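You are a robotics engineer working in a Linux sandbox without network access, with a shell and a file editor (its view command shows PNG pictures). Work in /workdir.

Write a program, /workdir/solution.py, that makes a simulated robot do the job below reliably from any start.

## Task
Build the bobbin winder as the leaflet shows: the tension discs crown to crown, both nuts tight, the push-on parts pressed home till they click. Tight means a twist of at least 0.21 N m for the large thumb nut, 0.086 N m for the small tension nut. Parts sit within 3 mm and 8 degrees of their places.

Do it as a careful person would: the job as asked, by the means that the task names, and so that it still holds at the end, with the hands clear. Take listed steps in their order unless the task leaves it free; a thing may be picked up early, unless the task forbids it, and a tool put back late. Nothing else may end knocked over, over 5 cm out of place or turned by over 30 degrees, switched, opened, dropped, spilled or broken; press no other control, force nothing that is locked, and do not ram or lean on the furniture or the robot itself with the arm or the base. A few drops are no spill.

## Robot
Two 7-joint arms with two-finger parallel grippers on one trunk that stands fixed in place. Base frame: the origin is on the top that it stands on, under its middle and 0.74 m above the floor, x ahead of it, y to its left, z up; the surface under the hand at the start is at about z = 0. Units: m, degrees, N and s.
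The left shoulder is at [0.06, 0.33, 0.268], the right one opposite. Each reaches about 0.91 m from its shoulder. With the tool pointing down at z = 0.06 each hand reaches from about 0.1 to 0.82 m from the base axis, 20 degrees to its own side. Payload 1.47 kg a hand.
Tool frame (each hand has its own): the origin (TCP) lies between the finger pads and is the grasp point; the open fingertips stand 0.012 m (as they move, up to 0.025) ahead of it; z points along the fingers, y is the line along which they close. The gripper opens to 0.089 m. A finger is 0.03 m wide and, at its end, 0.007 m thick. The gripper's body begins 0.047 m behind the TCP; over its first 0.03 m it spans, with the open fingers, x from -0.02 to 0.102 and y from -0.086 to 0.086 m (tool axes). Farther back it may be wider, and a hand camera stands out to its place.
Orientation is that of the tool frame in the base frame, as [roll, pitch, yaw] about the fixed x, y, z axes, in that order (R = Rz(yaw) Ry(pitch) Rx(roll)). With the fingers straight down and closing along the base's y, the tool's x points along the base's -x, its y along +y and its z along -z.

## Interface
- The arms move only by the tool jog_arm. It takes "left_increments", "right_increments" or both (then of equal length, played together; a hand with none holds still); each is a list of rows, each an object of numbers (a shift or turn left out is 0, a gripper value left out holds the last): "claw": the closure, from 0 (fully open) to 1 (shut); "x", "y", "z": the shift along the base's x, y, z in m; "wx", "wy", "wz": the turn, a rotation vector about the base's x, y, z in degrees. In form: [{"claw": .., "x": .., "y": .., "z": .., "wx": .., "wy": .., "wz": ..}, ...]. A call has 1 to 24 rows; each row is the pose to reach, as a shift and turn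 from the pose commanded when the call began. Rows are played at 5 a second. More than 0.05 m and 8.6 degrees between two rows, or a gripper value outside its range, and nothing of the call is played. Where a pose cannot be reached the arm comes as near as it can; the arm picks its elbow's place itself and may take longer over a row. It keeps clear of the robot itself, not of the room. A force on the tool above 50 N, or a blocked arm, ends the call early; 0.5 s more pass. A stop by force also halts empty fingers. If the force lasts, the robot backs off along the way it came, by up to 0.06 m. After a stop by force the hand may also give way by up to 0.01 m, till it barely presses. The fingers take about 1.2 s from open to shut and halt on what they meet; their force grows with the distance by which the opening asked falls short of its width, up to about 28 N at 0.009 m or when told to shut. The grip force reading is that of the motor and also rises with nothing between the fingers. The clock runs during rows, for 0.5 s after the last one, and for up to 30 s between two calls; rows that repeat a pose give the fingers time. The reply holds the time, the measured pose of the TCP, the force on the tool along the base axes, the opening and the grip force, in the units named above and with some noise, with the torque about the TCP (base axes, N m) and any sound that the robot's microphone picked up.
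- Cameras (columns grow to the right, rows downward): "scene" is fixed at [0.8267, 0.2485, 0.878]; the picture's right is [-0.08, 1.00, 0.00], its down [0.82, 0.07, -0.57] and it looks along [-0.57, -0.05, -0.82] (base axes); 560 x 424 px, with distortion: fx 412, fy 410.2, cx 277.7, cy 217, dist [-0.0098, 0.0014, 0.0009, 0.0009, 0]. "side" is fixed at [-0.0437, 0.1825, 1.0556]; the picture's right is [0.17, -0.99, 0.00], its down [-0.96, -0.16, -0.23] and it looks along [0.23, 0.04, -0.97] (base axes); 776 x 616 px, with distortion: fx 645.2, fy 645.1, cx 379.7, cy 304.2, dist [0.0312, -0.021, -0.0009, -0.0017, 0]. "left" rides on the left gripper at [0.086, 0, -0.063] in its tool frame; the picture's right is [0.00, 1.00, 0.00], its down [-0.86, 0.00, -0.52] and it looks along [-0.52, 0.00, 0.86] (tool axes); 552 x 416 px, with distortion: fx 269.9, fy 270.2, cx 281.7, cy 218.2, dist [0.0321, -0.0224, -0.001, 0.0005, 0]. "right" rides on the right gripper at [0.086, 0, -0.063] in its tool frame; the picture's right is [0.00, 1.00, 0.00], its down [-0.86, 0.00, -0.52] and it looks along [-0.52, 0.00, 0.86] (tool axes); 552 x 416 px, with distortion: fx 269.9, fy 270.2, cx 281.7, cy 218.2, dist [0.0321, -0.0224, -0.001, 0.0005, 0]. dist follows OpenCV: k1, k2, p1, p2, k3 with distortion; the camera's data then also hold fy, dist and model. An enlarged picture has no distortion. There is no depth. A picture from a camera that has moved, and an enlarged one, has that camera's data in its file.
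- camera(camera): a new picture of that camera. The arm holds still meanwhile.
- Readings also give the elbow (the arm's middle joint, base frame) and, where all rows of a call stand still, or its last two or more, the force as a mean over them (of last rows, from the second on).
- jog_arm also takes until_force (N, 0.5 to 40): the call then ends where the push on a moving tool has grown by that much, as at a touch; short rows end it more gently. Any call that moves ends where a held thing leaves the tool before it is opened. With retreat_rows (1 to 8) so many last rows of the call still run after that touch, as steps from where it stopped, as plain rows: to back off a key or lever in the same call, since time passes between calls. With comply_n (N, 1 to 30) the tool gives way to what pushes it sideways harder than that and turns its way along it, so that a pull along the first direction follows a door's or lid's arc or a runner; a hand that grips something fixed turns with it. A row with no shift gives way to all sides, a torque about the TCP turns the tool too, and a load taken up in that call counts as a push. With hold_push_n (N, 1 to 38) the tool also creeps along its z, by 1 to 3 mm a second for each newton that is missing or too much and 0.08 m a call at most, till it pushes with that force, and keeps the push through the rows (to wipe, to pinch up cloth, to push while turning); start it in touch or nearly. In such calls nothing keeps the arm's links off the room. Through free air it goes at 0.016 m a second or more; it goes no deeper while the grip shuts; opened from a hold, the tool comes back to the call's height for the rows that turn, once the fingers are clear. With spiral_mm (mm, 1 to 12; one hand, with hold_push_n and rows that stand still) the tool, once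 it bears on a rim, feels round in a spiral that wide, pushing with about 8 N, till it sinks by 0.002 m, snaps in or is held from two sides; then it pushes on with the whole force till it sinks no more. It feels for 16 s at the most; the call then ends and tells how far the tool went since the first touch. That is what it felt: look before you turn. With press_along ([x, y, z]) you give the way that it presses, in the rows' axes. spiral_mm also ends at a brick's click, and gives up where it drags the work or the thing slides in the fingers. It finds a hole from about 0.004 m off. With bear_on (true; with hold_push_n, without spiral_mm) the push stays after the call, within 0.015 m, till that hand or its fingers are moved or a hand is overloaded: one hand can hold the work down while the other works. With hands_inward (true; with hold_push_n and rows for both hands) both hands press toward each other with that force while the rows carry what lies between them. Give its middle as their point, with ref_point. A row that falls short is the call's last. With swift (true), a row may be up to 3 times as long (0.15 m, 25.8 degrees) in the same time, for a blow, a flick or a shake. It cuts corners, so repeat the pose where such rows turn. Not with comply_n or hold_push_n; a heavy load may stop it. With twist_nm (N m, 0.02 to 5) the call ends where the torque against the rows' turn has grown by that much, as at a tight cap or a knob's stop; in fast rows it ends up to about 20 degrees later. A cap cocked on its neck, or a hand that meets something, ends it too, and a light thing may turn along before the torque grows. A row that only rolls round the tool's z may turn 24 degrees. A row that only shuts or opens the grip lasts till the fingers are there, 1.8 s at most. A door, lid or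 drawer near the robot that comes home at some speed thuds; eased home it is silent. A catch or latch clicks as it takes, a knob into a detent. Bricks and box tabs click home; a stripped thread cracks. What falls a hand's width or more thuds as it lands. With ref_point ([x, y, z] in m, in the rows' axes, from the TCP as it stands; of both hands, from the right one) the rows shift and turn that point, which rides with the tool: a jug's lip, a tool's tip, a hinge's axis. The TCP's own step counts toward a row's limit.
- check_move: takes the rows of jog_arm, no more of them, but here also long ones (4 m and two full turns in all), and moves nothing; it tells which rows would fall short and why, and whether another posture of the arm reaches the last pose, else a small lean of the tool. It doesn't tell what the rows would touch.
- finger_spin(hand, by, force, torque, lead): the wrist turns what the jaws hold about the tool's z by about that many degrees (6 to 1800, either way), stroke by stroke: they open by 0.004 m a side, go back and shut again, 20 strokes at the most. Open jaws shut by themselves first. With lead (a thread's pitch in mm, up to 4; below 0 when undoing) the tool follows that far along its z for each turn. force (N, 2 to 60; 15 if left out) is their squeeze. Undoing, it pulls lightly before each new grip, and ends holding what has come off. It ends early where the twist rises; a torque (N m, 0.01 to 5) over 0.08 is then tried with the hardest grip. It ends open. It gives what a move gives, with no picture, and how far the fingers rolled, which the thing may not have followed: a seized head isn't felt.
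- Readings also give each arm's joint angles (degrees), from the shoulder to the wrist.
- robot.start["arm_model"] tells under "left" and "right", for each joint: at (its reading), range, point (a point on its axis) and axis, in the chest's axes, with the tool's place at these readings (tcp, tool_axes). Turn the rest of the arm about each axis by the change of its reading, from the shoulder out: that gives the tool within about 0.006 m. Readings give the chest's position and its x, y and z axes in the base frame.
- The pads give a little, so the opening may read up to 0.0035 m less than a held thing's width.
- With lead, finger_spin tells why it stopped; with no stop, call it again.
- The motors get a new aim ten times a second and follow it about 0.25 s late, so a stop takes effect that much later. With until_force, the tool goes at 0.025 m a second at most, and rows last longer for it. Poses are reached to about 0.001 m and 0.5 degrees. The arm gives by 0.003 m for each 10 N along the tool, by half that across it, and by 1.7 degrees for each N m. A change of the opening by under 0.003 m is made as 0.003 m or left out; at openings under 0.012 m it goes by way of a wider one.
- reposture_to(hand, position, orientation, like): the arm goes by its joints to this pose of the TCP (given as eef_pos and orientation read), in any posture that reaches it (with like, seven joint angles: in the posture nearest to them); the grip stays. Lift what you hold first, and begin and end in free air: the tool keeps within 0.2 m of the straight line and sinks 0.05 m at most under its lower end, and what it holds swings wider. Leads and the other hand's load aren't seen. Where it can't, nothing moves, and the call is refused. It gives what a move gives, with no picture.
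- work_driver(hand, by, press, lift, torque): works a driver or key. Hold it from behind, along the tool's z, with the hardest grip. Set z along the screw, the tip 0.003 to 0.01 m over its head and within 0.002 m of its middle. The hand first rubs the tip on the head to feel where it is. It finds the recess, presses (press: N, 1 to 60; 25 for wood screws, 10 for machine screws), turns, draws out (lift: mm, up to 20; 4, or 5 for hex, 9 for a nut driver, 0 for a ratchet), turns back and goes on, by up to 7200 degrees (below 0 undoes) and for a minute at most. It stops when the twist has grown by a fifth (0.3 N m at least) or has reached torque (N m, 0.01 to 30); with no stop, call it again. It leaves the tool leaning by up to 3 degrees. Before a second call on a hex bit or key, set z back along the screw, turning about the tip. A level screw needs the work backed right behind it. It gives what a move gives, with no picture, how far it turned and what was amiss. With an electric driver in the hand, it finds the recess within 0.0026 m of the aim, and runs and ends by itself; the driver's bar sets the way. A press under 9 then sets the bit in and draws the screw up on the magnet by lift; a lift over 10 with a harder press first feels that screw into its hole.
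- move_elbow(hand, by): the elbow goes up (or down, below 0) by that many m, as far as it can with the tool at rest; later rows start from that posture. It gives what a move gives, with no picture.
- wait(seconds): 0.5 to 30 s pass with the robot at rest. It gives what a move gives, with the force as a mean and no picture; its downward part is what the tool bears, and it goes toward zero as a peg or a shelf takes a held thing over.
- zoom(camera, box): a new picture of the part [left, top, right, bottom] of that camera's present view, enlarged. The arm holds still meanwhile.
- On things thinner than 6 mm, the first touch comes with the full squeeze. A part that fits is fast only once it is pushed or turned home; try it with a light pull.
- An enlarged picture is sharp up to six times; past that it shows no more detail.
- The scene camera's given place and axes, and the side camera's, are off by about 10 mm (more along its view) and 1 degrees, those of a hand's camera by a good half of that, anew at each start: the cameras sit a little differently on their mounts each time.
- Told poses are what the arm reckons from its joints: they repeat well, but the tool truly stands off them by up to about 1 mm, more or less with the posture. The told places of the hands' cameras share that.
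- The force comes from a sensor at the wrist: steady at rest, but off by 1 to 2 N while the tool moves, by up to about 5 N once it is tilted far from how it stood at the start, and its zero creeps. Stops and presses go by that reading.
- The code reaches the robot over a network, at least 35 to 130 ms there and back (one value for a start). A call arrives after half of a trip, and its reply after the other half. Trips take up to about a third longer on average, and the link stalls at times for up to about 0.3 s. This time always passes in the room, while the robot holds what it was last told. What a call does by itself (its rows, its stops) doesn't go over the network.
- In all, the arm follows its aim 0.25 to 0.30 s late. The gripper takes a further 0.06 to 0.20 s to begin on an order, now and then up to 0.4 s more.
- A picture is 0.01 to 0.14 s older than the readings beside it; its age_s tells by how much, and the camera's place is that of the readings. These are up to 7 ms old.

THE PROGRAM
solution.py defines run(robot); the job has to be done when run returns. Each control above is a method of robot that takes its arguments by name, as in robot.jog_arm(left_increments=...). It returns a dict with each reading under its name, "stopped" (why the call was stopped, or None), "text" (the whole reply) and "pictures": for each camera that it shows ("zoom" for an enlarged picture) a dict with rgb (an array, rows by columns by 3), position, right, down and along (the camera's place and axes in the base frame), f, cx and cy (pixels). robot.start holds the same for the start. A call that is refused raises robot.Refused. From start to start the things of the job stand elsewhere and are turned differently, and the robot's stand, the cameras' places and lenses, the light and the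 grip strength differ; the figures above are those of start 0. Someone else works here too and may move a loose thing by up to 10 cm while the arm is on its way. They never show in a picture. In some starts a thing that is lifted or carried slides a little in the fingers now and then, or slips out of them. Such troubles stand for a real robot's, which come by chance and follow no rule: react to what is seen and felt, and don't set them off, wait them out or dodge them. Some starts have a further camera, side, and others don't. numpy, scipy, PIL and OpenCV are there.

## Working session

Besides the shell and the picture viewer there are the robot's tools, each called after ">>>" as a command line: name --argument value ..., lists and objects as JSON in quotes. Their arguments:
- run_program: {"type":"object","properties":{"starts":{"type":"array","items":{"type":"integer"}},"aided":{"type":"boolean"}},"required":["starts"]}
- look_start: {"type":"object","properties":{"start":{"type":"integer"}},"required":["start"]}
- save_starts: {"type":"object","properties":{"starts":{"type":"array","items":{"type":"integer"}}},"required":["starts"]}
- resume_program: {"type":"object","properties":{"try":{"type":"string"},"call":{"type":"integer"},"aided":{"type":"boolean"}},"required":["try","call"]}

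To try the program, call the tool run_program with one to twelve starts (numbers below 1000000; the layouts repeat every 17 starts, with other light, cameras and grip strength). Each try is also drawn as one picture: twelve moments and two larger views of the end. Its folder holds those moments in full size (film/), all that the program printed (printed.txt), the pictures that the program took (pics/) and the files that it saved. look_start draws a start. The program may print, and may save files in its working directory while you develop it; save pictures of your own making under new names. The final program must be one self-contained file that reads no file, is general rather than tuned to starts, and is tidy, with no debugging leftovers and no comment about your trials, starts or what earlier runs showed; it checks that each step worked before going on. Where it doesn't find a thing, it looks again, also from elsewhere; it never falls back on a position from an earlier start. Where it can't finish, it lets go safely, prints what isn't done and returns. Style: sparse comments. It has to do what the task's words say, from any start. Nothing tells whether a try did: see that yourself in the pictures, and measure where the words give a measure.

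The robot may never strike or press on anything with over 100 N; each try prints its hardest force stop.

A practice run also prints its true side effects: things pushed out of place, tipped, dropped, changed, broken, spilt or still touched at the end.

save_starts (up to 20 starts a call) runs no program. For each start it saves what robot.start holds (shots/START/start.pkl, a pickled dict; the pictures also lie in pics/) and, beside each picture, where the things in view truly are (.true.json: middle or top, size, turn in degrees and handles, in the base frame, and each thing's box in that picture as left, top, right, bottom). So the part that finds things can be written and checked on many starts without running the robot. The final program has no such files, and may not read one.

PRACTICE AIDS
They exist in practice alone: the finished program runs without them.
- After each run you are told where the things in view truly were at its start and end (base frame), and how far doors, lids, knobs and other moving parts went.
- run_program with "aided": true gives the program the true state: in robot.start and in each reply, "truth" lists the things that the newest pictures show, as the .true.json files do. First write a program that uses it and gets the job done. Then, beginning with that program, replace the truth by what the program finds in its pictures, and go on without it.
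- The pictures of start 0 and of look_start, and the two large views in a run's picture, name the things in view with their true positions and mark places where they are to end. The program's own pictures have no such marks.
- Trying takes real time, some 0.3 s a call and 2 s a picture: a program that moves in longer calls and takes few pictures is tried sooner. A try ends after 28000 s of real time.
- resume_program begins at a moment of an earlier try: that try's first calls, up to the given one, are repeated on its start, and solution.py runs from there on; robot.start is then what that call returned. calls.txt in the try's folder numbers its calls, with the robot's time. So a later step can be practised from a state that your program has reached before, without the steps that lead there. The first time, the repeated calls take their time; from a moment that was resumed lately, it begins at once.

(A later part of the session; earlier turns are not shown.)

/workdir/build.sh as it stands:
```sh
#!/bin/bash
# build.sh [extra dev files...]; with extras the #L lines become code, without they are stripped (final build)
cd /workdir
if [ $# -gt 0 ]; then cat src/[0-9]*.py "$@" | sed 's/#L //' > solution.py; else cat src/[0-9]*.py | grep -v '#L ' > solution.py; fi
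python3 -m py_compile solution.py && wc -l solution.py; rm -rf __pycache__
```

```bash
cd /workdir; python3 dev/summ.py 52 | cut -c1-260
```

```text
79 tyre:E1 knob:E0P1 guide p:E1 spool p:E1 stopper:E1 | {'large nut': [(0.33, -2.8)], 'small nut': [(0.16, 3.4)]} | {'stopper': (1.5, 0.5, 0.86)} | tilt 2.4 bare 0.41 capped 68.34 angle 1.7 | ['press wheel 0.75', 'REARRANGE guide post']
80 tyre:E0P1 knob:E0P1 guide p:E0E1 spool p:E1 stopper:E1 | {'large nut': [(0.35, 1.9)], 'small nut': [(0.14, 1.4)]} | {'stopper': (1.6, 0.9, 0.79)} | tilt 2.4 bare 0.08 capped 49.88 angle -1.8 | []
81 tyre:E0P1 knob:E0P1 guide p:E1 spool p:E1 stopper:E1 | {'large nut': [(0.34, 1.5)], 'small nut': [(0.13, 1.3)]} | {'washer': (0.1, 4.7, 0.6), 'large nut': (-1.3, 1.5, 0.73), 'stopper': (1.4, 0.7, 0.8)} | tilt 2.4 bare -2.63 capped 52.30 angle 0.2 | ['REARRA
82 tyre:E1 knob:E0P1 guide p:E1 spool p:E1 stopper:E1 | {'large nut': [(0.32, -3.7)], 'small nut': [(0.14, 0.7)]} | {'large nut': (-1.4, 1.7, 0.7), 'felt': (1.6, 0.1, 0.94), 'spool': (1.3, 0.7, 0.9)} | tilt 0.9 bare -4.81 capped 52.53 angle 0.8 | []
83 tyre:E1 knob:E0P1 guide p:E1 spool p:E1 stopper:E1 | {'large nut': [(0.44, 0.3)], 'small nut': [(0.13, -0.8)]} | {'large nut': (-1.2, 1.0, 0.75)} | tilt 2.2 bare -2.74 capped 54.44 angle -0.5 | []
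84 tyre:E0P1 knob:E0P1 guide p:E1 spool p:E1 stopper:E1 | {'large nut': [(0.35, -2.6)], 'small nut': [(0.13, -1.9)]} | {'stopper': (1.6, 1.0, 0.82)} | tilt 2.1 bare -3.52 capped 50.55 angle -0.2 | ['press wheel 0.26']
85 tyre:E1 knob:E0P1 guide p:E1 spool p:E1 stopper:E1 | {'large nut': [(0.35, 1.1)], 'small nut': [(0.16, -0.5)]} | {'stopper': (1.4, 0.4, 0.91)} | tilt 1.3 bare 0.40 capped 53.91 angle -1.9 | ['REARRANGE guide post']
87 tyre:E1 knob:E0P1 guide p:E1 spool p:E1 stopper:E1 | {'large nut': [(0.33, 2.1)], 'small nut': [(0.2, 0.1)]} | {'bobbin': (1.2, 0.5, 0.6)} | tilt 2.4 bare 0.39 capped 46.27 angle -0.0 | ['REARRANGE guide post']
88 tyre:E0P1 knob:E0P1 guide p:E1 spool p:E1 stopper:E1 | {'large nut': [(0.35, -1.2)], 'small nut': [(0.13, 0.8)]} | {} | tilt 2.1 bare 1.16 capped 53.93 angle 1.0 | ['press wheel 0.36', 'REARRANGE guide post']
89 tyre:E1 knob:E0P1 guide p:E1 spool p:E1 stopper:E1 | {'large nut': [(0.32, 1.1)], 'small nut': [(0.2, 1.6)]} | {'bush': (1.4, 1.1, 0.86), 'washer': (2.0, 1.4, 0.72), 'spool pin': (1.4, 0.4, 0.81), 'felt': (1.3, 0.1, 0.86)} | tilt 1.5 bare 0.78 capped 73.65 
91 tyre:E1 knob:E1 guide p:E1 spool p:E1 stopper:E1 | {'large nut': [(0.36, -0.1)], 'small nut': [(0.14, 0.7)]} | {'large nut': (-1.2, 1.1, 0.79)} | tilt 0.3 bare 0.66 capped 55.35 angle 0.6 | ['REARRANGE guide post']
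```

View /workdir/runs/052_start82/film.png

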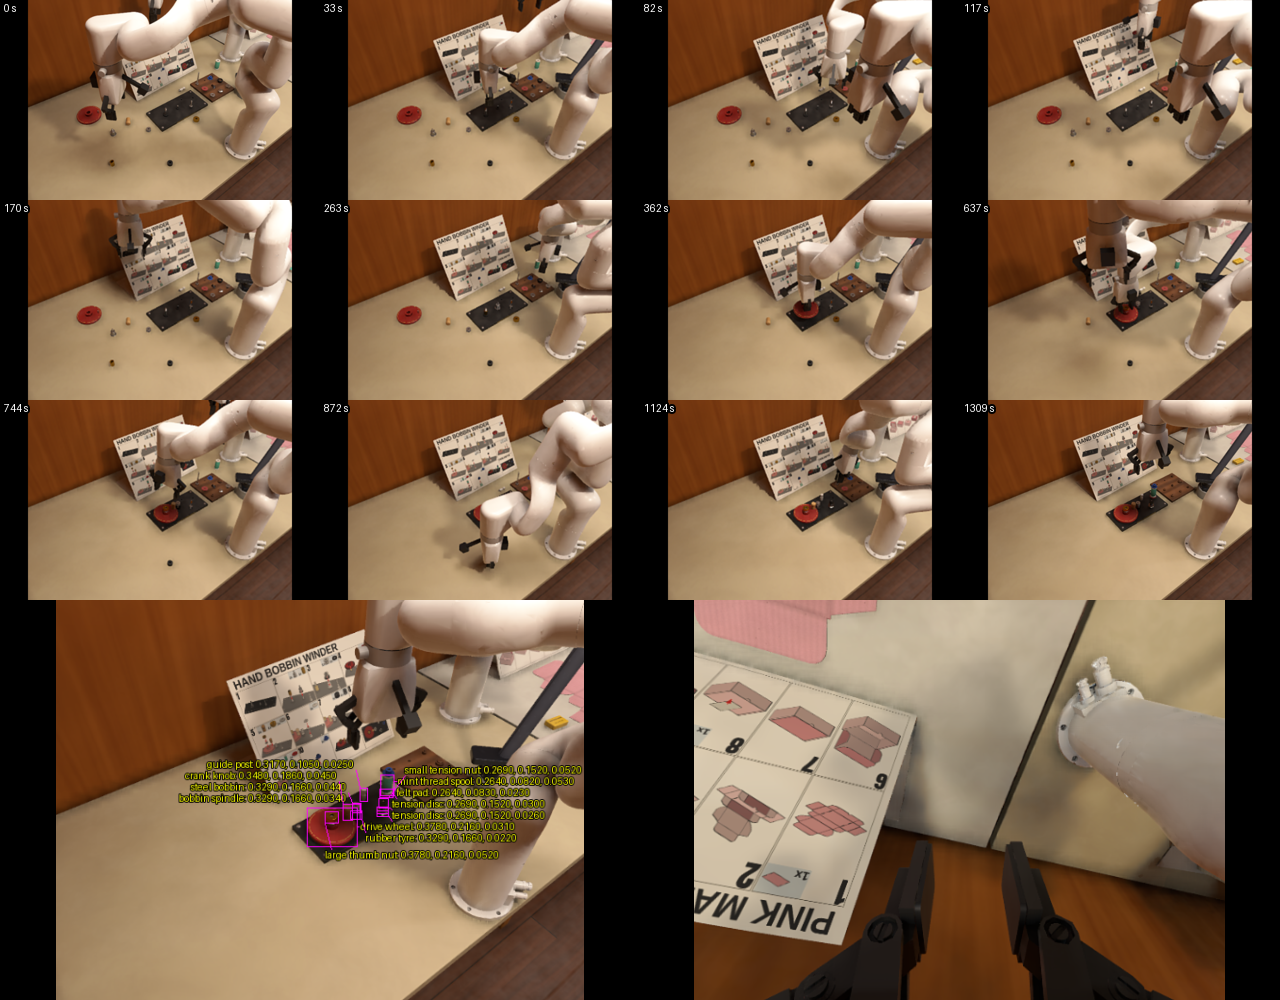

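```bash
cd /workdir; cat src/10_vision.py src/40_find.py | grep -v '#L '
```

```text
# ---------------------------------------------------------------- seeing

CAMERA_AT = np.array([86.0, 0, -63])
CAMERA = frame(CAMERA_AT, -31.15 * Y) @ frame(turn=90 * Z)
FINGER_HALF_WIDTH = 15


def tip_reach(width):
    """How far the fingertips stand ahead of the TCP at this opening."""
    return np.sqrt(55 ** 2 - (width / 2 - 9) ** 2) - 29.7


class Solid:
    """A body of revolution, given by its outline in (radius, height), counterclockwise."""
    GRAIN = 0.1

    def __init__(self, outline):
        self.outline = np.array(outline, float)
        self.radius, self.height = self.outline.max(0)
        self.sides = np.roll(self.outline, -1, 0) - self.outline
        self.normals = unit(self.sides[:, ::-1] * [1, -1])
        mask = np.zeros((int(self.height / self.GRAIN) + 9, int(self.radius / self.GRAIN) + 5), np.uint8)
        cv2.fillPoly(mask, [np.round(self.outline / self.GRAIN + [0, 4]).astype(np.int32)], 1)
        self.mask = cv2.erode(mask, np.ones((3, 3), np.uint8)) > 0
        self.middle = (np.average(rows, weights=columns) - 4) * self.GRAIN * Z
        self.traced, self.stances = {}, self.find_stances()

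    def find_stances(self):
        """The poses in which the body rests on a level, with its middle over the origin."""
        hull = cv2.convexHull(np.vstack([self.outline, self.outline * [-1, 1]]).astype(np.float32))[:, 0]
        found = []
        for a, b in zip(hull - self.middle[::2], np.roll(hull, -1, 0) - self.middle[::2]):
            along = unit(b - a)
            down = a - along * (a @ along)
            if down[0] > -1e-3 and -(a @ along) > 1 < b @ along and norm(b - a) > 0.3 * norm(down):
                tilt = np.degrees(np.arctan2(abs(down[0]), -down[1]))
                found.append(frame(norm(down) * Z, tilt * Y) @ frame(-self.middle))
        return sorted(found, key=lambda pose: -pose[2, 2])

    def edges(self, eye):
        """Points, tangents and lengths of the rims and silhouettes that face an eye."""
        sight = eye - self.middle
        key = (int(angle_between(sight, Z) / 1.5), round(8 * np.log(norm(sight))))
        if key not in self.traced:
            slope = np.radians(1.5 * key[0] + 0.75)
            self.traced[key] = self.trace(self.middle + np.exp(key[1] / 8) * (np.sin(slope) * X + np.cos(slope) * Z))
        points, tangents, weights = self.traced[key]
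        toward = unit(sight * [1, 1, 0] + 1e-6 * X)
        axes = np.array([toward, [-toward[1], toward[0], 0], Z])
        return points @ axes, tangents @ axes, weights

    def trace(self, eye):
        found = []
        for i, (r, z) in enumerate(self.outline):
            before, after, side = self.normals[i - 1], self.normals[i], self.sides[i]
            if r > 0.1:
                count = int(np.clip(4 * r, 24, 96))
                angles = np.arange(count) * 2 * np.pi / count
                out = np.c_[np.cos(angles), np.sin(angles), 0 * angles]
                rim = r * out + z * Z
                front = [((eye - rim) * (n[0] * out + n[1] * Z)).sum(1) > 0 for n in (before, after)]
                crease = 0.4 * (before @ after < 0.85)
                weight = (front[0] != front[1]) + crease * (front[0] & front[1])
                found.append((rim, np.cross(Z, out), weight * 2 * np.pi * r / count))
            cosine = (after[0] * r + after[1] * (z - eye[2])) / (after[0] * np.hypot(*eye[:2]) + 1e-9)
            if abs(cosine) < 1 and r + side[0] / 2 > 0.1:
                count = int(norm(side) / 1.5) + 1
                line = self.outline[i] + (np.arange(count)[:, None] + 0.5) / count * side
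                for angle in np.arctan2(eye[1], eye[0]) + np.arccos(cosine) * np.array([-1, 1]):
                    plane = np.array([[np.cos(angle), np.sin(angle), 0], Z])
                    found.append((line @ plane, np.tile(unit(side) @ plane, (count, 1)),
                                  np.full(count, norm(side) / count)))
        points, tangents, weights = (np.concatenate(part) for part in zip(*found))
        keep = np.flatnonzero(weights > 0)
        keep = keep[~self.blocks(points[keep], eye)]
        return points[keep], tangents[keep], weights[keep]

    def blocks(self, points, eye):
        """Whether the body lies between each point and the eye."""
        rays = unit(eye - points)
        nearest = ((self.height / 2 * Z - points) * rays).sum(1)
        span = np.hypot(self.radius, self.height / 2)
        first = np.maximum(nearest - span, 0.4)
        steps = first[:, None] + np.maximum(nearest + span - first, 0)[:, None] * np.linspace(0, 1, 80)
        x, y, z = (points.T[..., None] + rays.T[..., None] * steps) / self.GRAIN
        rows = np.clip(z + 4.5, 0, self.mask.shape[0] - 1).astype(int)
        columns = np.minimum(np.sqrt(x * x + y * y) + 0.5, self.mask.shape[1] - 1).astype(int)
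        return self.mask[rows, columns].any(1)


class Slab:
    """A flat board, with its origin in the middle of its top."""
    radius = 0

    def __init__(self, length, width, height):
        self.half, self.height = np.array([length, width, 0]) / 2, height

    def edges(self, eye):
        found = []
        for out, along in ((X, Y), (-X, Y), (Y, X), (-Y, X)):
            line = out * self.half + np.linspace(-0.92, 0.92, 40)[:, None] * along * self.half
            facing, length = (eye - line[0]) @ out > 0, along @ self.half / 40
            found.append((line, np.tile(along, (40, 1)), np.full(40, length * (0.3 if facing else 1))))
            if facing:
                found.append((line - self.height * Z, np.tile(along, (40, 1)), np.full(40, length / 2)))
        return [np.concatenate(part) for part in zip(*found)]

    def blocks(self, points, eye):
        return np.zeros(len(points), bool)


class View:
    """A pinhole picture; of a hand camera also with the tool's pose and opening."""

    def __init__(self, picture, mount=np.eye(4), tool=None, width=None):
        self.rgb = np.asarray(picture['rgb'], np.float32)
        self.smooth = cv2.GaussianBlur(self.rgb, (0, 0), 0.9)
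        self.f, self.centre = picture['f'], np.array([picture['cx'], picture['cy']])
        self.size = np.array(self.rgb.shape[1::-1])
        self.told = frame(1000 * np.asarray(picture['position']))
        axes = np.c_[picture['right'], picture['down'], picture['along']]
        self.told[:3, :3] = Rotation.from_matrix(axes).as_matrix()
        self.tool, self.width, self.maps = tool, width, None
        if tool is not None:
            self.tool = frame(place_of(tool))
            self.tool[:3, :3] = self.told[:3, :3] @ CAMERA[:3, :3].T
            self.told = self.tool @ CAMERA
        self.set_mount(mount)

    def set_mount(self, mount):
        self.pose = self.told @ mount
        self.eye, self.back = place_of(self.pose), inverse(self.pose)

    def pixels(self, local):
        return local[..., :2] / np.maximum(local[..., 2:], 1) * self.f + self.centre

    def project(self, points):
        return self.pixels(apply(self.back, points))

    def on_level(self, pixel, z):
        ray = self.pose[:3, :3] @ np.r_[(pixel - self.centre) / self.f, 1]
        return self.eye + ray * (z - self.eye[2]) / min(ray[2], -1e-3)

    def scale_at(self, point):
        return self.f / apply(self.back, point)[2]

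    def shows(self, points, margin=0, spare=0):
        """Whether the points lie in the picture and not behind the camera's own fingers, with some mm to spare."""
        pixels = self.project(points)
        shown = ((pixels > 3 - margin) & (pixels < self.size - 4 + margin)).all(-1)
        if self.tool is not None:
            rays = apply(inverse(self.tool), points) - CAMERA_AT
            for x in np.linspace(-1, 1, 3) * FINGER_HALF_WIDTH:
                share = (x - CAMERA_AT[0]) / np.minimum(rays[..., 0], -1e-6)
                at = CAMERA_AT + share[..., None] * rays
                shown &= ~((share < 1) & (abs(at[..., 1]) > self.width / 2 + 1.5 - spare)
                           & (abs(at[..., 1]) < self.width / 2 + 14 + np.maximum(-at[..., 2], 0))
                           & (at[..., 2] < tip_reach(self.width) + 1 + spare))
        return shown

    def sample(self, pixels):
        grid = pixels.reshape(len(pixels), -1, 2).astype(np.float32)
        colours = cv2.remap(self.smooth, grid[..., 0], grid[..., 1], cv2.INTER_CUBIC, borderMode=cv2.BORDER_REPLICATE)
        return np.maximum(colours, 0).reshape(*pixels.shape[:-1], 3)

    def edge_offsets(self, pixels, normals, reach):
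        """Along each normal, the offset of the likeliest edge and how clear that edge is."""
        steps = np.arange(-reach - 1, reach + 1.01, 0.5)
        along = normals[:, ::-1] * [-1, 1]
        grid = (pixels[:, None, None] + steps[:, None, None] * normals[:, None, None]
                + np.array([-1.5, 0, 1.5])[:, None] * along[:, None, None])
        colours = self.sample(grid).mean(2)
        slope = norm(colours[:, 2:] - colours[:, :-2]) / (colours.mean((1, 2))[:, None] + 20)
        peak = (slope[:, 1:-1] >= slope[:, 2:]) & (slope[:, 1:-1] > slope[:, :-2])
        steps = steps[2:-2]
        best = (np.sqrt(slope[:, 1:-1]) * peak * np.exp(-0.5 * (steps / (0.6 * reach)) ** 2)).argmax(1)
        rows = np.arange(len(pixels))
        a, b, c = (slope[rows, best + k] for k in range(3))
        offsets = steps[best] + 0.5 * np.clip(0.5 * (a - c) / np.minimum(a - 2 * b + c, -1e-9), -1, 1)
        return offsets, np.clip((b - 0.03) / 0.06, 0, 1) * peak[rows, best]

    def outline(self, solid, pose, others=(), margin=0):
        """The visible edges of a body: its own points, their pixels, normals and lengths."""
        points, tangents, weights = solid.edges(apply(inverse(pose), self.eye))
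        world = apply(pose, points)
        keep = self.shows(world, margin)
        for other, other_pose in others:
            back = inverse(other_pose)
            keep[keep] = ~other.blocks(apply(back, world[keep]), apply(back, self.eye))
        pixels = self.project(world[keep])
        along = unit(self.project(apply(pose, points + 0.1 * tangents)[keep]) - pixels)
        return points[keep], pixels, along[:, ::-1] * [-1, 1], weights[keep]

    def support(self, solid, pose, others=(), slack=0.25):
        """The share of a body's outline that lies on edges, and the outline's length."""
        _, pixels, normals, weights = self.outline(solid, pose, others)
        if len(pixels) < 8:
            return 0.0, 0.0
        reach = max(1.2, slack * self.scale_at(place_of(pose)))
        offsets, clear = self.edge_offsets(pixels, normals, np.ceil(2 * reach))
        return float((weights * clear) @ (abs(offsets) < reach) / weights.sum()), float(weights.sum())

    def edge_maps(self):
        """For eight directions, how clearly each pixel of a coarse copy lies on an edge."""
        if self.maps is None:
            shrink = min(1, 2.2 / self.scale_at(self.on_level(self.size / 2, 10)))
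            small = cv2.GaussianBlur(cv2.resize(self.rgb, None, None, shrink, shrink, cv2.INTER_AREA), (0, 0), 0.7)
            dx, dy = (cv2.Sobel(np.log(small + 20), -1, *order, scale=1 / 8) for order in ((1, 0), (0, 1)))
            xx, xy, yy = (dx * dx).sum(2), (dx * dy).sum(2), (dy * dy).sum(2)
            floor, maps = 0.012 + 2 * np.median(np.sqrt(xx + yy)), []
            for angle in np.arange(8) * np.pi / 4:
                along = (xx - yy) * np.cos(angle) + 2 * xy * np.sin(angle)
                energy = np.maximum(along - 0.4 * (xx + yy), 0).astype(np.float32)
                maps.append(np.pad(cv2.GaussianBlur(energy / (energy + floor ** 2), (0, 0), 0.8) - 0.3, 120))
            self.maps = shrink, np.array(maps, np.float32)
        return self.maps

    def slide(self, solid, pose, reach, others=()):
        """Slides a body on its level to where most of its outline lies on edges; returns that length and the pose."""
        shrink, maps = self.edge_maps()
        middle = apply(pose, solid.middle)
        span = int(min(reach * self.scale_at(middle) * shrink, 59))
        _, pixels, normals, weights = self.outline(solid, pose, others, margin=span / shrink)
        if len(pixels) < 8:
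            return -np.inf, pose
        directions = np.round(np.arctan2(normals[:, 1], normals[:, 0]) * 8 / np.pi).astype(int) % 8
        columns, rows = np.round((pixels.T + 0.5) * shrink - 0.5).astype(int) + 120 - span
        windows = np.lib.stride_tricks.sliding_window_view(maps, (2 * span + 1,) * 2, (1, 2))
        scores = np.einsum('n,nij->ij', weights.astype(np.float32), windows[directions, rows, columns])
        row, column = np.unravel_index(scores.argmax(), scores.shape)
        shift = (np.array([column, row]) - span) / shrink
        return float(scores.max()), moved(pose, self.on_level(self.project(middle) + shift, middle[2]) - middle)

    def colours_in(self, solid, pose):
        """A sample of the pixels inside a body's outline."""
        mask = np.zeros(self.rgb.shape[:2], np.uint8)
        cv2.fillConvexPoly(mask, cv2.convexHull(self.outline(solid, pose, margin=300)[1].astype(np.int32)), 1)
        return self.smooth[mask > 0][::7]

    def from_above(self, base, us, vs, z=0, hidden=None):
        """The picture laid onto a level, on a grid of a frame, and where the picture shows that level."""
        grid = apply(base, np.dstack([*np.meshgrid(us, vs), np.zeros((len(vs), len(us)))]))
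        grid[..., 2] = z
        return self.sample(self.project(grid)), self.shows(grid) & (True if hidden is None else ~hidden(grid))


def fit(bodies, start, sigma, reaches, others=()):
    """Moves the parameters x till the outlines of bodies(x) = [(view, solid, pose), ...] lie on edges."""
    start, x = np.array(start, float), np.array(start, float)
    prior = np.diag(1 / np.array(sigma, float) ** 2)
    for reach in reaches:
        matches, listed = [], bodies(x)
        for index, (view, solid, pose) in enumerate(listed):
            near = [(s, p) for v, s, p in listed if v is view and p is not pose] + list(others)
            near = [(s, p) for s, p in near if norm(place_of(p - pose)[:2]) < s.radius + solid.radius + s.height]
            points, pixels, normals, weights = view.outline(solid, pose, near)
            if len(points):
                scale = view.scale_at(place_of(pose))
                span = max(2.5, np.ceil(reach * scale))
                offsets, clear = view.edge_offsets(pixels, normals, span)
                matches.append((index, points, normals, pixels + normals * offsets[:, None],
                                weights * clear, np.full(len(points), span)))
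        if not matches:
            break

        def misses(values):
            now = bodies(values)
            return np.concatenate([((now[i][0].project(apply(now[i][2], points)) - goal) * normals).sum(1)
                                   for i, points, normals, goal, _, _ in matches])

        weights, spans = (np.concatenate([match[k] for match in matches]) for k in (4, 5))
        miss = misses(x)
        slopes = np.array([(misses(x + 1e-3 * e) - miss) / 1e-3 for e in np.eye(len(x))]).T
        step = np.zeros(len(x))
        for _ in range(8):
            trust = 2 * weights / spans ** 2 / (1 + ((miss + slopes @ step) / (0.35 * spans)) ** 2) ** 2
            step = -np.linalg.solve(slopes.T @ (slopes * trust[:, None]) + prior,
                                    slopes.T @ (trust * miss) + prior @ (x - start))
        x = x + step
    return x


def fit_from_afar(bodies, start, sigma, reach):
    """Like fit, but looks for each body by itself within this reach and goes by those that agree."""
    start, sigma, found = np.array(start, float), np.array(sigma, float), []
    for index, (view, solid, pose) in enumerate(bodies(start)):
        score, pose = view.slide(solid, pose, reach)
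        if score > 2:
            found.append((index, view.project(apply(pose, solid.middle)), view.scale_at(place_of(pose))))

    def misses(x):
        now = bodies(x)
        return np.array([(now[i][0].project(apply(now[i][2], now[i][1].middle)) - pixel) / scale
                         for i, pixel, scale in found]).reshape(-1, 2)

    x = start
    for slack in np.geomspace(reach, 1.5, 12):
        miss = misses(x)
        trust = np.repeat(1 / (1 + (norm(miss) / slack) ** 2) ** 2, 2)
        slopes = np.array([(misses(x + 1e-3 * e) - miss).ravel() / 1e-3 for e in np.eye(len(x))])
        x = x - np.linalg.solve(slopes * trust @ slopes.T + np.diag(sigma ** -2),
                                slopes * trust @ miss.ravel() + (x - start) / sigma ** 2)
    return x


def find_dark_slab(view, slab, z, hidden=None):
    """The contrast and pose of the best rectangle of this size that is darker than what lies round it."""
    middle, half = view.on_level(view.size / 2, z), 200
    grain = np.clip(1.5 / view.scale_at(middle), 1.5, 3.5)
    steps = np.arange(-half, half + 1) * grain
    image, shown = view.from_above(frame(middle), steps, steps, z, hidden)
    light = np.where(shown, np.log(image[..., :2].mean(2) + 8), np.nan).astype(np.float32)
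    a, b = np.round(slab.half[:2] / grain).astype(int)
    best = (-1, None)
    for yaw in np.arange(0, 180, 2.0):
        warp = cv2.getRotationMatrix2D((half, half), yaw, 1)
        turned = cv2.warpAffine(light, warp, light.shape, borderValue=np.nan)
        score = 0
        for axis, offset, length in ((1, a, (1, 2 * b)), (0, b, (2 * a, 1))):
            for side in (-1, 1):
                rise = np.roll(turned, -side * (offset + 4), axis) - np.roll(turned, -side * (offset - 2), axis)
                score = score + cv2.blur(np.nan_to_num(np.clip(rise, -0.2, 0.5)), length) * max(length)
        score = cv2.GaussianBlur(score / (2 * (a + b)), (0, 0), 1.5)
        row, column = np.unravel_index(score.argmax(), score.shape)
        if score[row, column] > best[0]:
            best = (float(score[row, column]), frame(middle, yaw * Z) @ frame((steps[column], steps[row], 0)))
    return best


def round_spots(view, size):
    """Pixels where edges of all directions gather within about size pixels; the strongest first."""
    light = np.log(view.smooth + 25)
    dx, dy = (cv2.Sobel(light, -1, *order, scale=1 / 8) for order in ((1, 0), (0, 1)))
    strength = np.sqrt((dx * dx + dy * dy).sum(2))
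    floor = 2.5 * np.median(strength)
    gain = np.clip((strength - floor) / (floor + 0.02), 0, 1) / (strength ** 2 + 1e-9)
    xx, xy, yy = (cv2.GaussianBlur((a * b).sum(2) * gain, (0, 0), size) for a, b in ((dx, dx), (dx, dy), (dy, dy)))
    least = (xx + yy) / 2 - np.hypot((xx - yy) / 2, xy)
    window = np.ones((int(2.5 * size) | 1,) * 2, np.uint8)
    rows, columns = np.nonzero((least == cv2.dilate(least, window)) & (least > 0.015))
    return np.c_[columns, rows][np.argsort(-least[rows, columns])]


# ---------------------------------------------------------------- finding things

YAWS = np.arange(0, 360, 15)


class Bench(Rig):
    """Finds the plate, the leaflet, the peg board and the loose parts."""

    def __init__(self, robot):
        super().__init__(robot)
        self.plate = self.room = self.board = self.leaflet = None
        self.board_share = 0
        self.start_shape = np.vstack([self.body(hand, hand.joints)[0] for hand in self.hands])

    def ready_hands(self):
        return sorted((hand for hand in self.hands if hand.plate is not None), key=lambda hand: hand is not self.busy)

    def look(self, hands, point, distance, span, yaws=YAWS, yaw_costs=0, skip=()):
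        """Brings a hand's camera to see a point from this distance; returns the hand and its picture."""
        poses, costs = [], []
        for tilt in (0, -18, 18):
            for yaw, cost in zip(yaws, np.broadcast_to(yaw_costs, len(yaws))):
                pose = downward(yaw, tilt)
                poses.append(moved(pose, point - apply(pose, CAMERA_AT + distance * unit(np.array([-0.47, 0, 1])))))
                costs.append(cost + abs(tilt) / 18)
        sight = self.in_sight([apply(pose, CAMERA_AT) for pose in poses], point, ('unseen', *skip))
        costs = costs + 6 * np.exp(-np.maximum(sight, 0) / (0.12 * span))
        options = [option._replace(cost=option.cost + (hand is not hands[0]))
                   for hand in hands for option in self.options(hand, poses, FULL_OPENING, costs=costs)]
        option = self.reach(options)
        return (None, None) if option is None else (option.hand, self.zoom(option.hand, point, span))

    def set_plate(self, plate):
        self.plate = plate
        self.room = plate if place_of(plate) @ plate[:3, 1] > 0 else plate @ frame(turn=180 * Z)
        self.room = moved(self.room, -place_of(self.room) * Z)
        self.things['plate'] = [box(plate, -PLATE.half - TOP * Z, PLATE.half)]
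        for site in ('axle', 'pin', 'post'):
            self.things[site] = blocks_of(FIXTURES[site], on_plate(plate, site))

    def set_leaflet(self, foot, half_width):
        """The leaflet leans back from its foot line, and the bench may end right behind it."""
        self.leaflet = (foot, half_width)
        slope = foot @ frame(turn=LEAFLET_SLOPE * X)
        depth = LEAFLET_HEIGHT * np.cos(np.radians(LEAFLET_SLOPE))
        self.things['leaflet'] = [box(slope, (-half_width, -4, -60), (half_width, LEAFLET_HEIGHT, 6)),
                                  box(foot, (-half_width, 0.6 * depth, 0), (half_width, 1.3 * depth, 160))]
        own = np.vstack([self.start_shape, [(*hand.foot, 150) for hand in self.hands]])
        local = apply(inverse(self.room), own[:, :3])
        back = max(apply(inverse(self.room), place_of(foot))[1] + depth, (local[:, 1] + own[:, 3]).max())
        left, right = min(-580, local[:, 0].min() - 150), max(580, local[:, 0].max() + 300)
        self.things['walls'] = [box(self.room, low, high) for low, high in (
            ((-2000, back, 0), (2000, 2000, 2000)), ((-2000, -2000, 0), (left, 2000, 2000)),
            ((right, -2000, 0), (2000, 2000, 2000)))]

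    def find_plate(self):
        """Finds the plate, with the hands kept high and over the ground that the arms covered at the start."""
        for hand in self.hands:
            self.jog(hand, moved(hand.aim, max(0, 400 - hand.pose[2, 3]) * Z), FULL_OPENING)
        self.things['unseen'] = [box(frame(), (-900, -900, 0), (900, 900, 95))]
        sides = [frame(turn=yaw * Z) for yaw in YAWS[::2]]
        reaches = [(self.start_shape[:, :3] @ side[:3, 0] + self.start_shape[:, 3]).max() for side in sides]
        self.things['walls'] = [box(side, (max(reach, 250) + 10, -2000, 0), (2000, 2000, 2000))
                                for side, reach in zip(sides, reaches)]
        for distance in (470, 520, 490, 560):
            pictures = [self.call('camera', camera=name)['pictures'][name] for name in self.robot.start['pictures']]
            guesses = [find_dark_slab(View(picture), PLATE, TOP) for picture in pictures]
            for _, guess in sorted(guesses, key=lambda guess: -guess[0] + 9 * (norm(place_of(guess[1])) > 750))[:3]:
                nearer = sorted(self.hands, key=lambda hand: norm(hand.foot - place_of(guess)))
                hand, view = self.look(nearer, place_of(guess), distance, 330,
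                                       yaw_costs=self.random.uniform(0, 1, len(YAWS)))
                if view is not None and self.confirm_plate(view):
                    return hand
        raise Impasse('the base plate was not found')

    def confirm_plate(self, view):
        rough, found = find_dark_slab(view, PLATE, TOP)[1], []
        for way in (rough, rough @ frame(turn=180 * Z)):
            def bodies(x):
                return [(view, *body) for body in plate_bodies(shifted(way, x))]

            x = fit_from_afar(bodies, np.zeros(6), [15, 15, 9, 0.7, 0.7, 3], 35)
            shares = [view.support(solid, pose, slack=1.2)[0] for _, solid, pose in bodies(x)]
            found.append((np.mean(shares[:len(FIXTURES)]), shifted(way, x)))
        (worse, _), (better, plate) = sorted(found, key=lambda entry: entry[0])
        if better < max(0.4, worse + 0.15):
            return False
        self.set_plate(frame((*place_of(plate)[:2], TOP), heading(plate[:3, 0]) * Z))
        self.set_leaflet(self.room @ frame((40, 140, 0)), 320)
        return True

    def calibrate(self, hand):
        """Learns how the camera truly sits on the hand, and where the plate stands by this arm's reckoning."""
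        views, seen, plate = [], [], self.plate
        for height, along in ((240, 0), (200, -40), (170, 40), (125, -65), (125, 65), (125, 0)):
            crowding = sum((3 * np.cos(np.radians(YAWS - yaw) / 2) ** 8 for yaw in seen), 0 * YAWS)
            poses = [moved(downward(yaw), apply(plate, (share * along, 0, height)))
                     for share in (1, 0.5, 0) for yaw in YAWS]
            costs = np.add.outer([0, 2, 4], crowding).ravel()
            option = self.reach(self.options(hand, poses, FULL_OPENING, costs=costs))
            if option is not None:
                seen.append(heading(option.pose[:, 0]))
                views.append(self.zoom(hand, place_of(option.pose) - (height - 10) * Z, height))
        if len(views) < 3:
            return

        def bodies(x):
            listed = plate_bodies(shifted(plate, np.r_[x[6:9], 0, 0, x[9]]))
            for view in views:
                view.set_mount(frame(x[:3], x[3:6]))
            return [(view, solid, pose) for view in views for solid, pose in listed]

        sigma = np.array([7, 7, 9, 0.8, 0.8, 0.8, 12, 12, 0.05, 3])
        x = fit_from_afar(bodies, fit_from_afar(bodies, np.zeros(10), sigma, 27), sigma, 12)
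        x = fit(bodies, x, sigma, [2.5, 1.5, 1, 0.7])
        plate, x[6:] = shifted(plate, np.r_[x[6:9], 0, 0, x[9]]), 0
        x[8] = self.feel_plate(hand, plate) - plate[2, 3]
        x[:3] += x[8] * CAMERA[:3, :3].T @ -Z
        x = fit(bodies, x, sigma, [1, 0.7, 0.5, 0.5])
        if np.median([view.support(solid, pose, slack=0.4)[0] for view, solid, pose in bodies(x)
                      if view.shows(place_of(pose))]) > 0.3:
            hand.mount, hand.plate = frame(x[:3], x[3:6]), shifted(plate, np.r_[x[6:9], 0, 0, x[9]])

    def feel_plate(self, hand, plate):
        """The height of the plate's top, by a light touch of the shut fingertips."""
        reach = tip_reach(10)
        poses = [moved(downward(yaw), apply(plate, (u, v, reach + 5))) for yaw in YAWS
                 for u, v in ((5, 38), (-25, -38), (-25, 38))]
        option = self.reach(self.options(hand, poses, 10, rise=85, near=('plate',), held=('unseen',)))
        level = plate[2, 3]
        if option is not None:
            self.jog(hand, option.pose)
            if self.jog(hand, raised(option.pose, -9), step=1, until_force=3):
                level = np.clip(hand.pose[2, 3] - reach, level - 2, level + 2)
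            self.withdraw(hand)
        return level

    def find_leaflet(self, hand):
        """Finds the line where the bench's colour gives way to the whiter paper."""
        toward = heading(-self.room[:3, 1])
        _, view = self.look([hand], apply(self.room, (40, 170, 0)), 450, 600, toward + np.array([0, -15, 15]))
        if view is None:
            return
        us, vs, count = np.arange(-400, 480, 2), np.arange(90, 360, 2), LEAFLET_WIDTH // 2
        found = []
        for yaw in np.arange(-14, 14.1, 1):
            base = self.room @ frame(turn=yaw * Z)
            image, shown = view.from_above(base, us, vs)
            white = np.where(shown, np.log((image[..., 2] + 8) / (image[..., 1] + 8)), np.nan)
            rise = np.nan_to_num(np.clip(white[6:] - white[:-6], -0.12, 0.12)).astype(np.float32)
            found.append((cv2.GaussianBlur(cv2.blur(rise, (count, 1)), (1, 7), 1.5), base))
        score, base = max(found, key=lambda entry: entry[0].max())
        row = score.max(1).argmax()
        likely = us[score[row] > 0.96 * score.max()]
        if score.max() > 0.03:
            self.set_leaflet(base @ frame(((likely[0] + likely[-1]) / 2, vs[row + 3], 0)),
                             (LEAFLET_WIDTH + likely[-1] - likely[0]) / 2 + 5)

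    def find_board(self, view):
        def over_plate(points):
            return (abs(apply(inverse(self.plate), points)) < PLATE.half + 8)[..., :2].all(-1)

        def share(pose):
            found, length = view.support(BOARD, pose, slack=1)
            return found * min(1, length / 150)

        if self.board_share > 0.6 and not view.shows(place_of(self.board), -60):
            return
        contrast, rough = find_dark_slab(view, BOARD, TOP, over_plate)
        if contrast < 0.35:
            return
        starts = [shifted(rough, np.r_[rough[:3, :2] @ (u, v), 0, 0, 0]) for u in (-7, 0, 7) for v in (-7, 0, 7)]
        poses = [shifted(start, fit(lambda x: [(view, BOARD, shifted(start, x))], np.zeros(6), [6, 6, 0.1, 0.1, 0.1, 3],
                                    [4, 3, 2, 1.5])) for start in starts]
        found = max(poses, key=share)
        if self.board is not None and share(found) < max(share(self.board), min(self.board_share, 0.6)):
            return
        self.board, self.board_share = found, share(found)
        self.things['board'] = [box(self.board, -BOARD.half - TOP * Z, BOARD.half)]
        self.things['pegs'] = [cylinder(self.board @ frame((u * PEG_PITCH, v * PEG_PITCH, 0)), 6.5, 11)
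                               for u in (-1, 0, 1) for v in (-1, 0, 1)]

    def in_view(self, view, points):
        """Whether the picture shows these places on the bench, and some room round them."""
        framed = view.shows(points[:, None] + 16 * np.array([X, -X, Y, -Y]), spare=3).all(1)
        clear = self.in_sight(view.eye, points, ('unseen', 'pegs', *PARTS, *SITES)) > 2
        return framed & clear & (norm(points - view.eye) < 560)

    def on_bench(self, points):
        solid = [block for name in ('leaflet', 'walls', 'mast', 'feet') for block in self.things[name]]
        return distances(solid, np.c_[points, np.full(len(points), 4)]) > 0
```

```bash
cd /workdir; ./build.sh dev/trace.py dev/x_drop.py
```

```text
2385 solution.py
```

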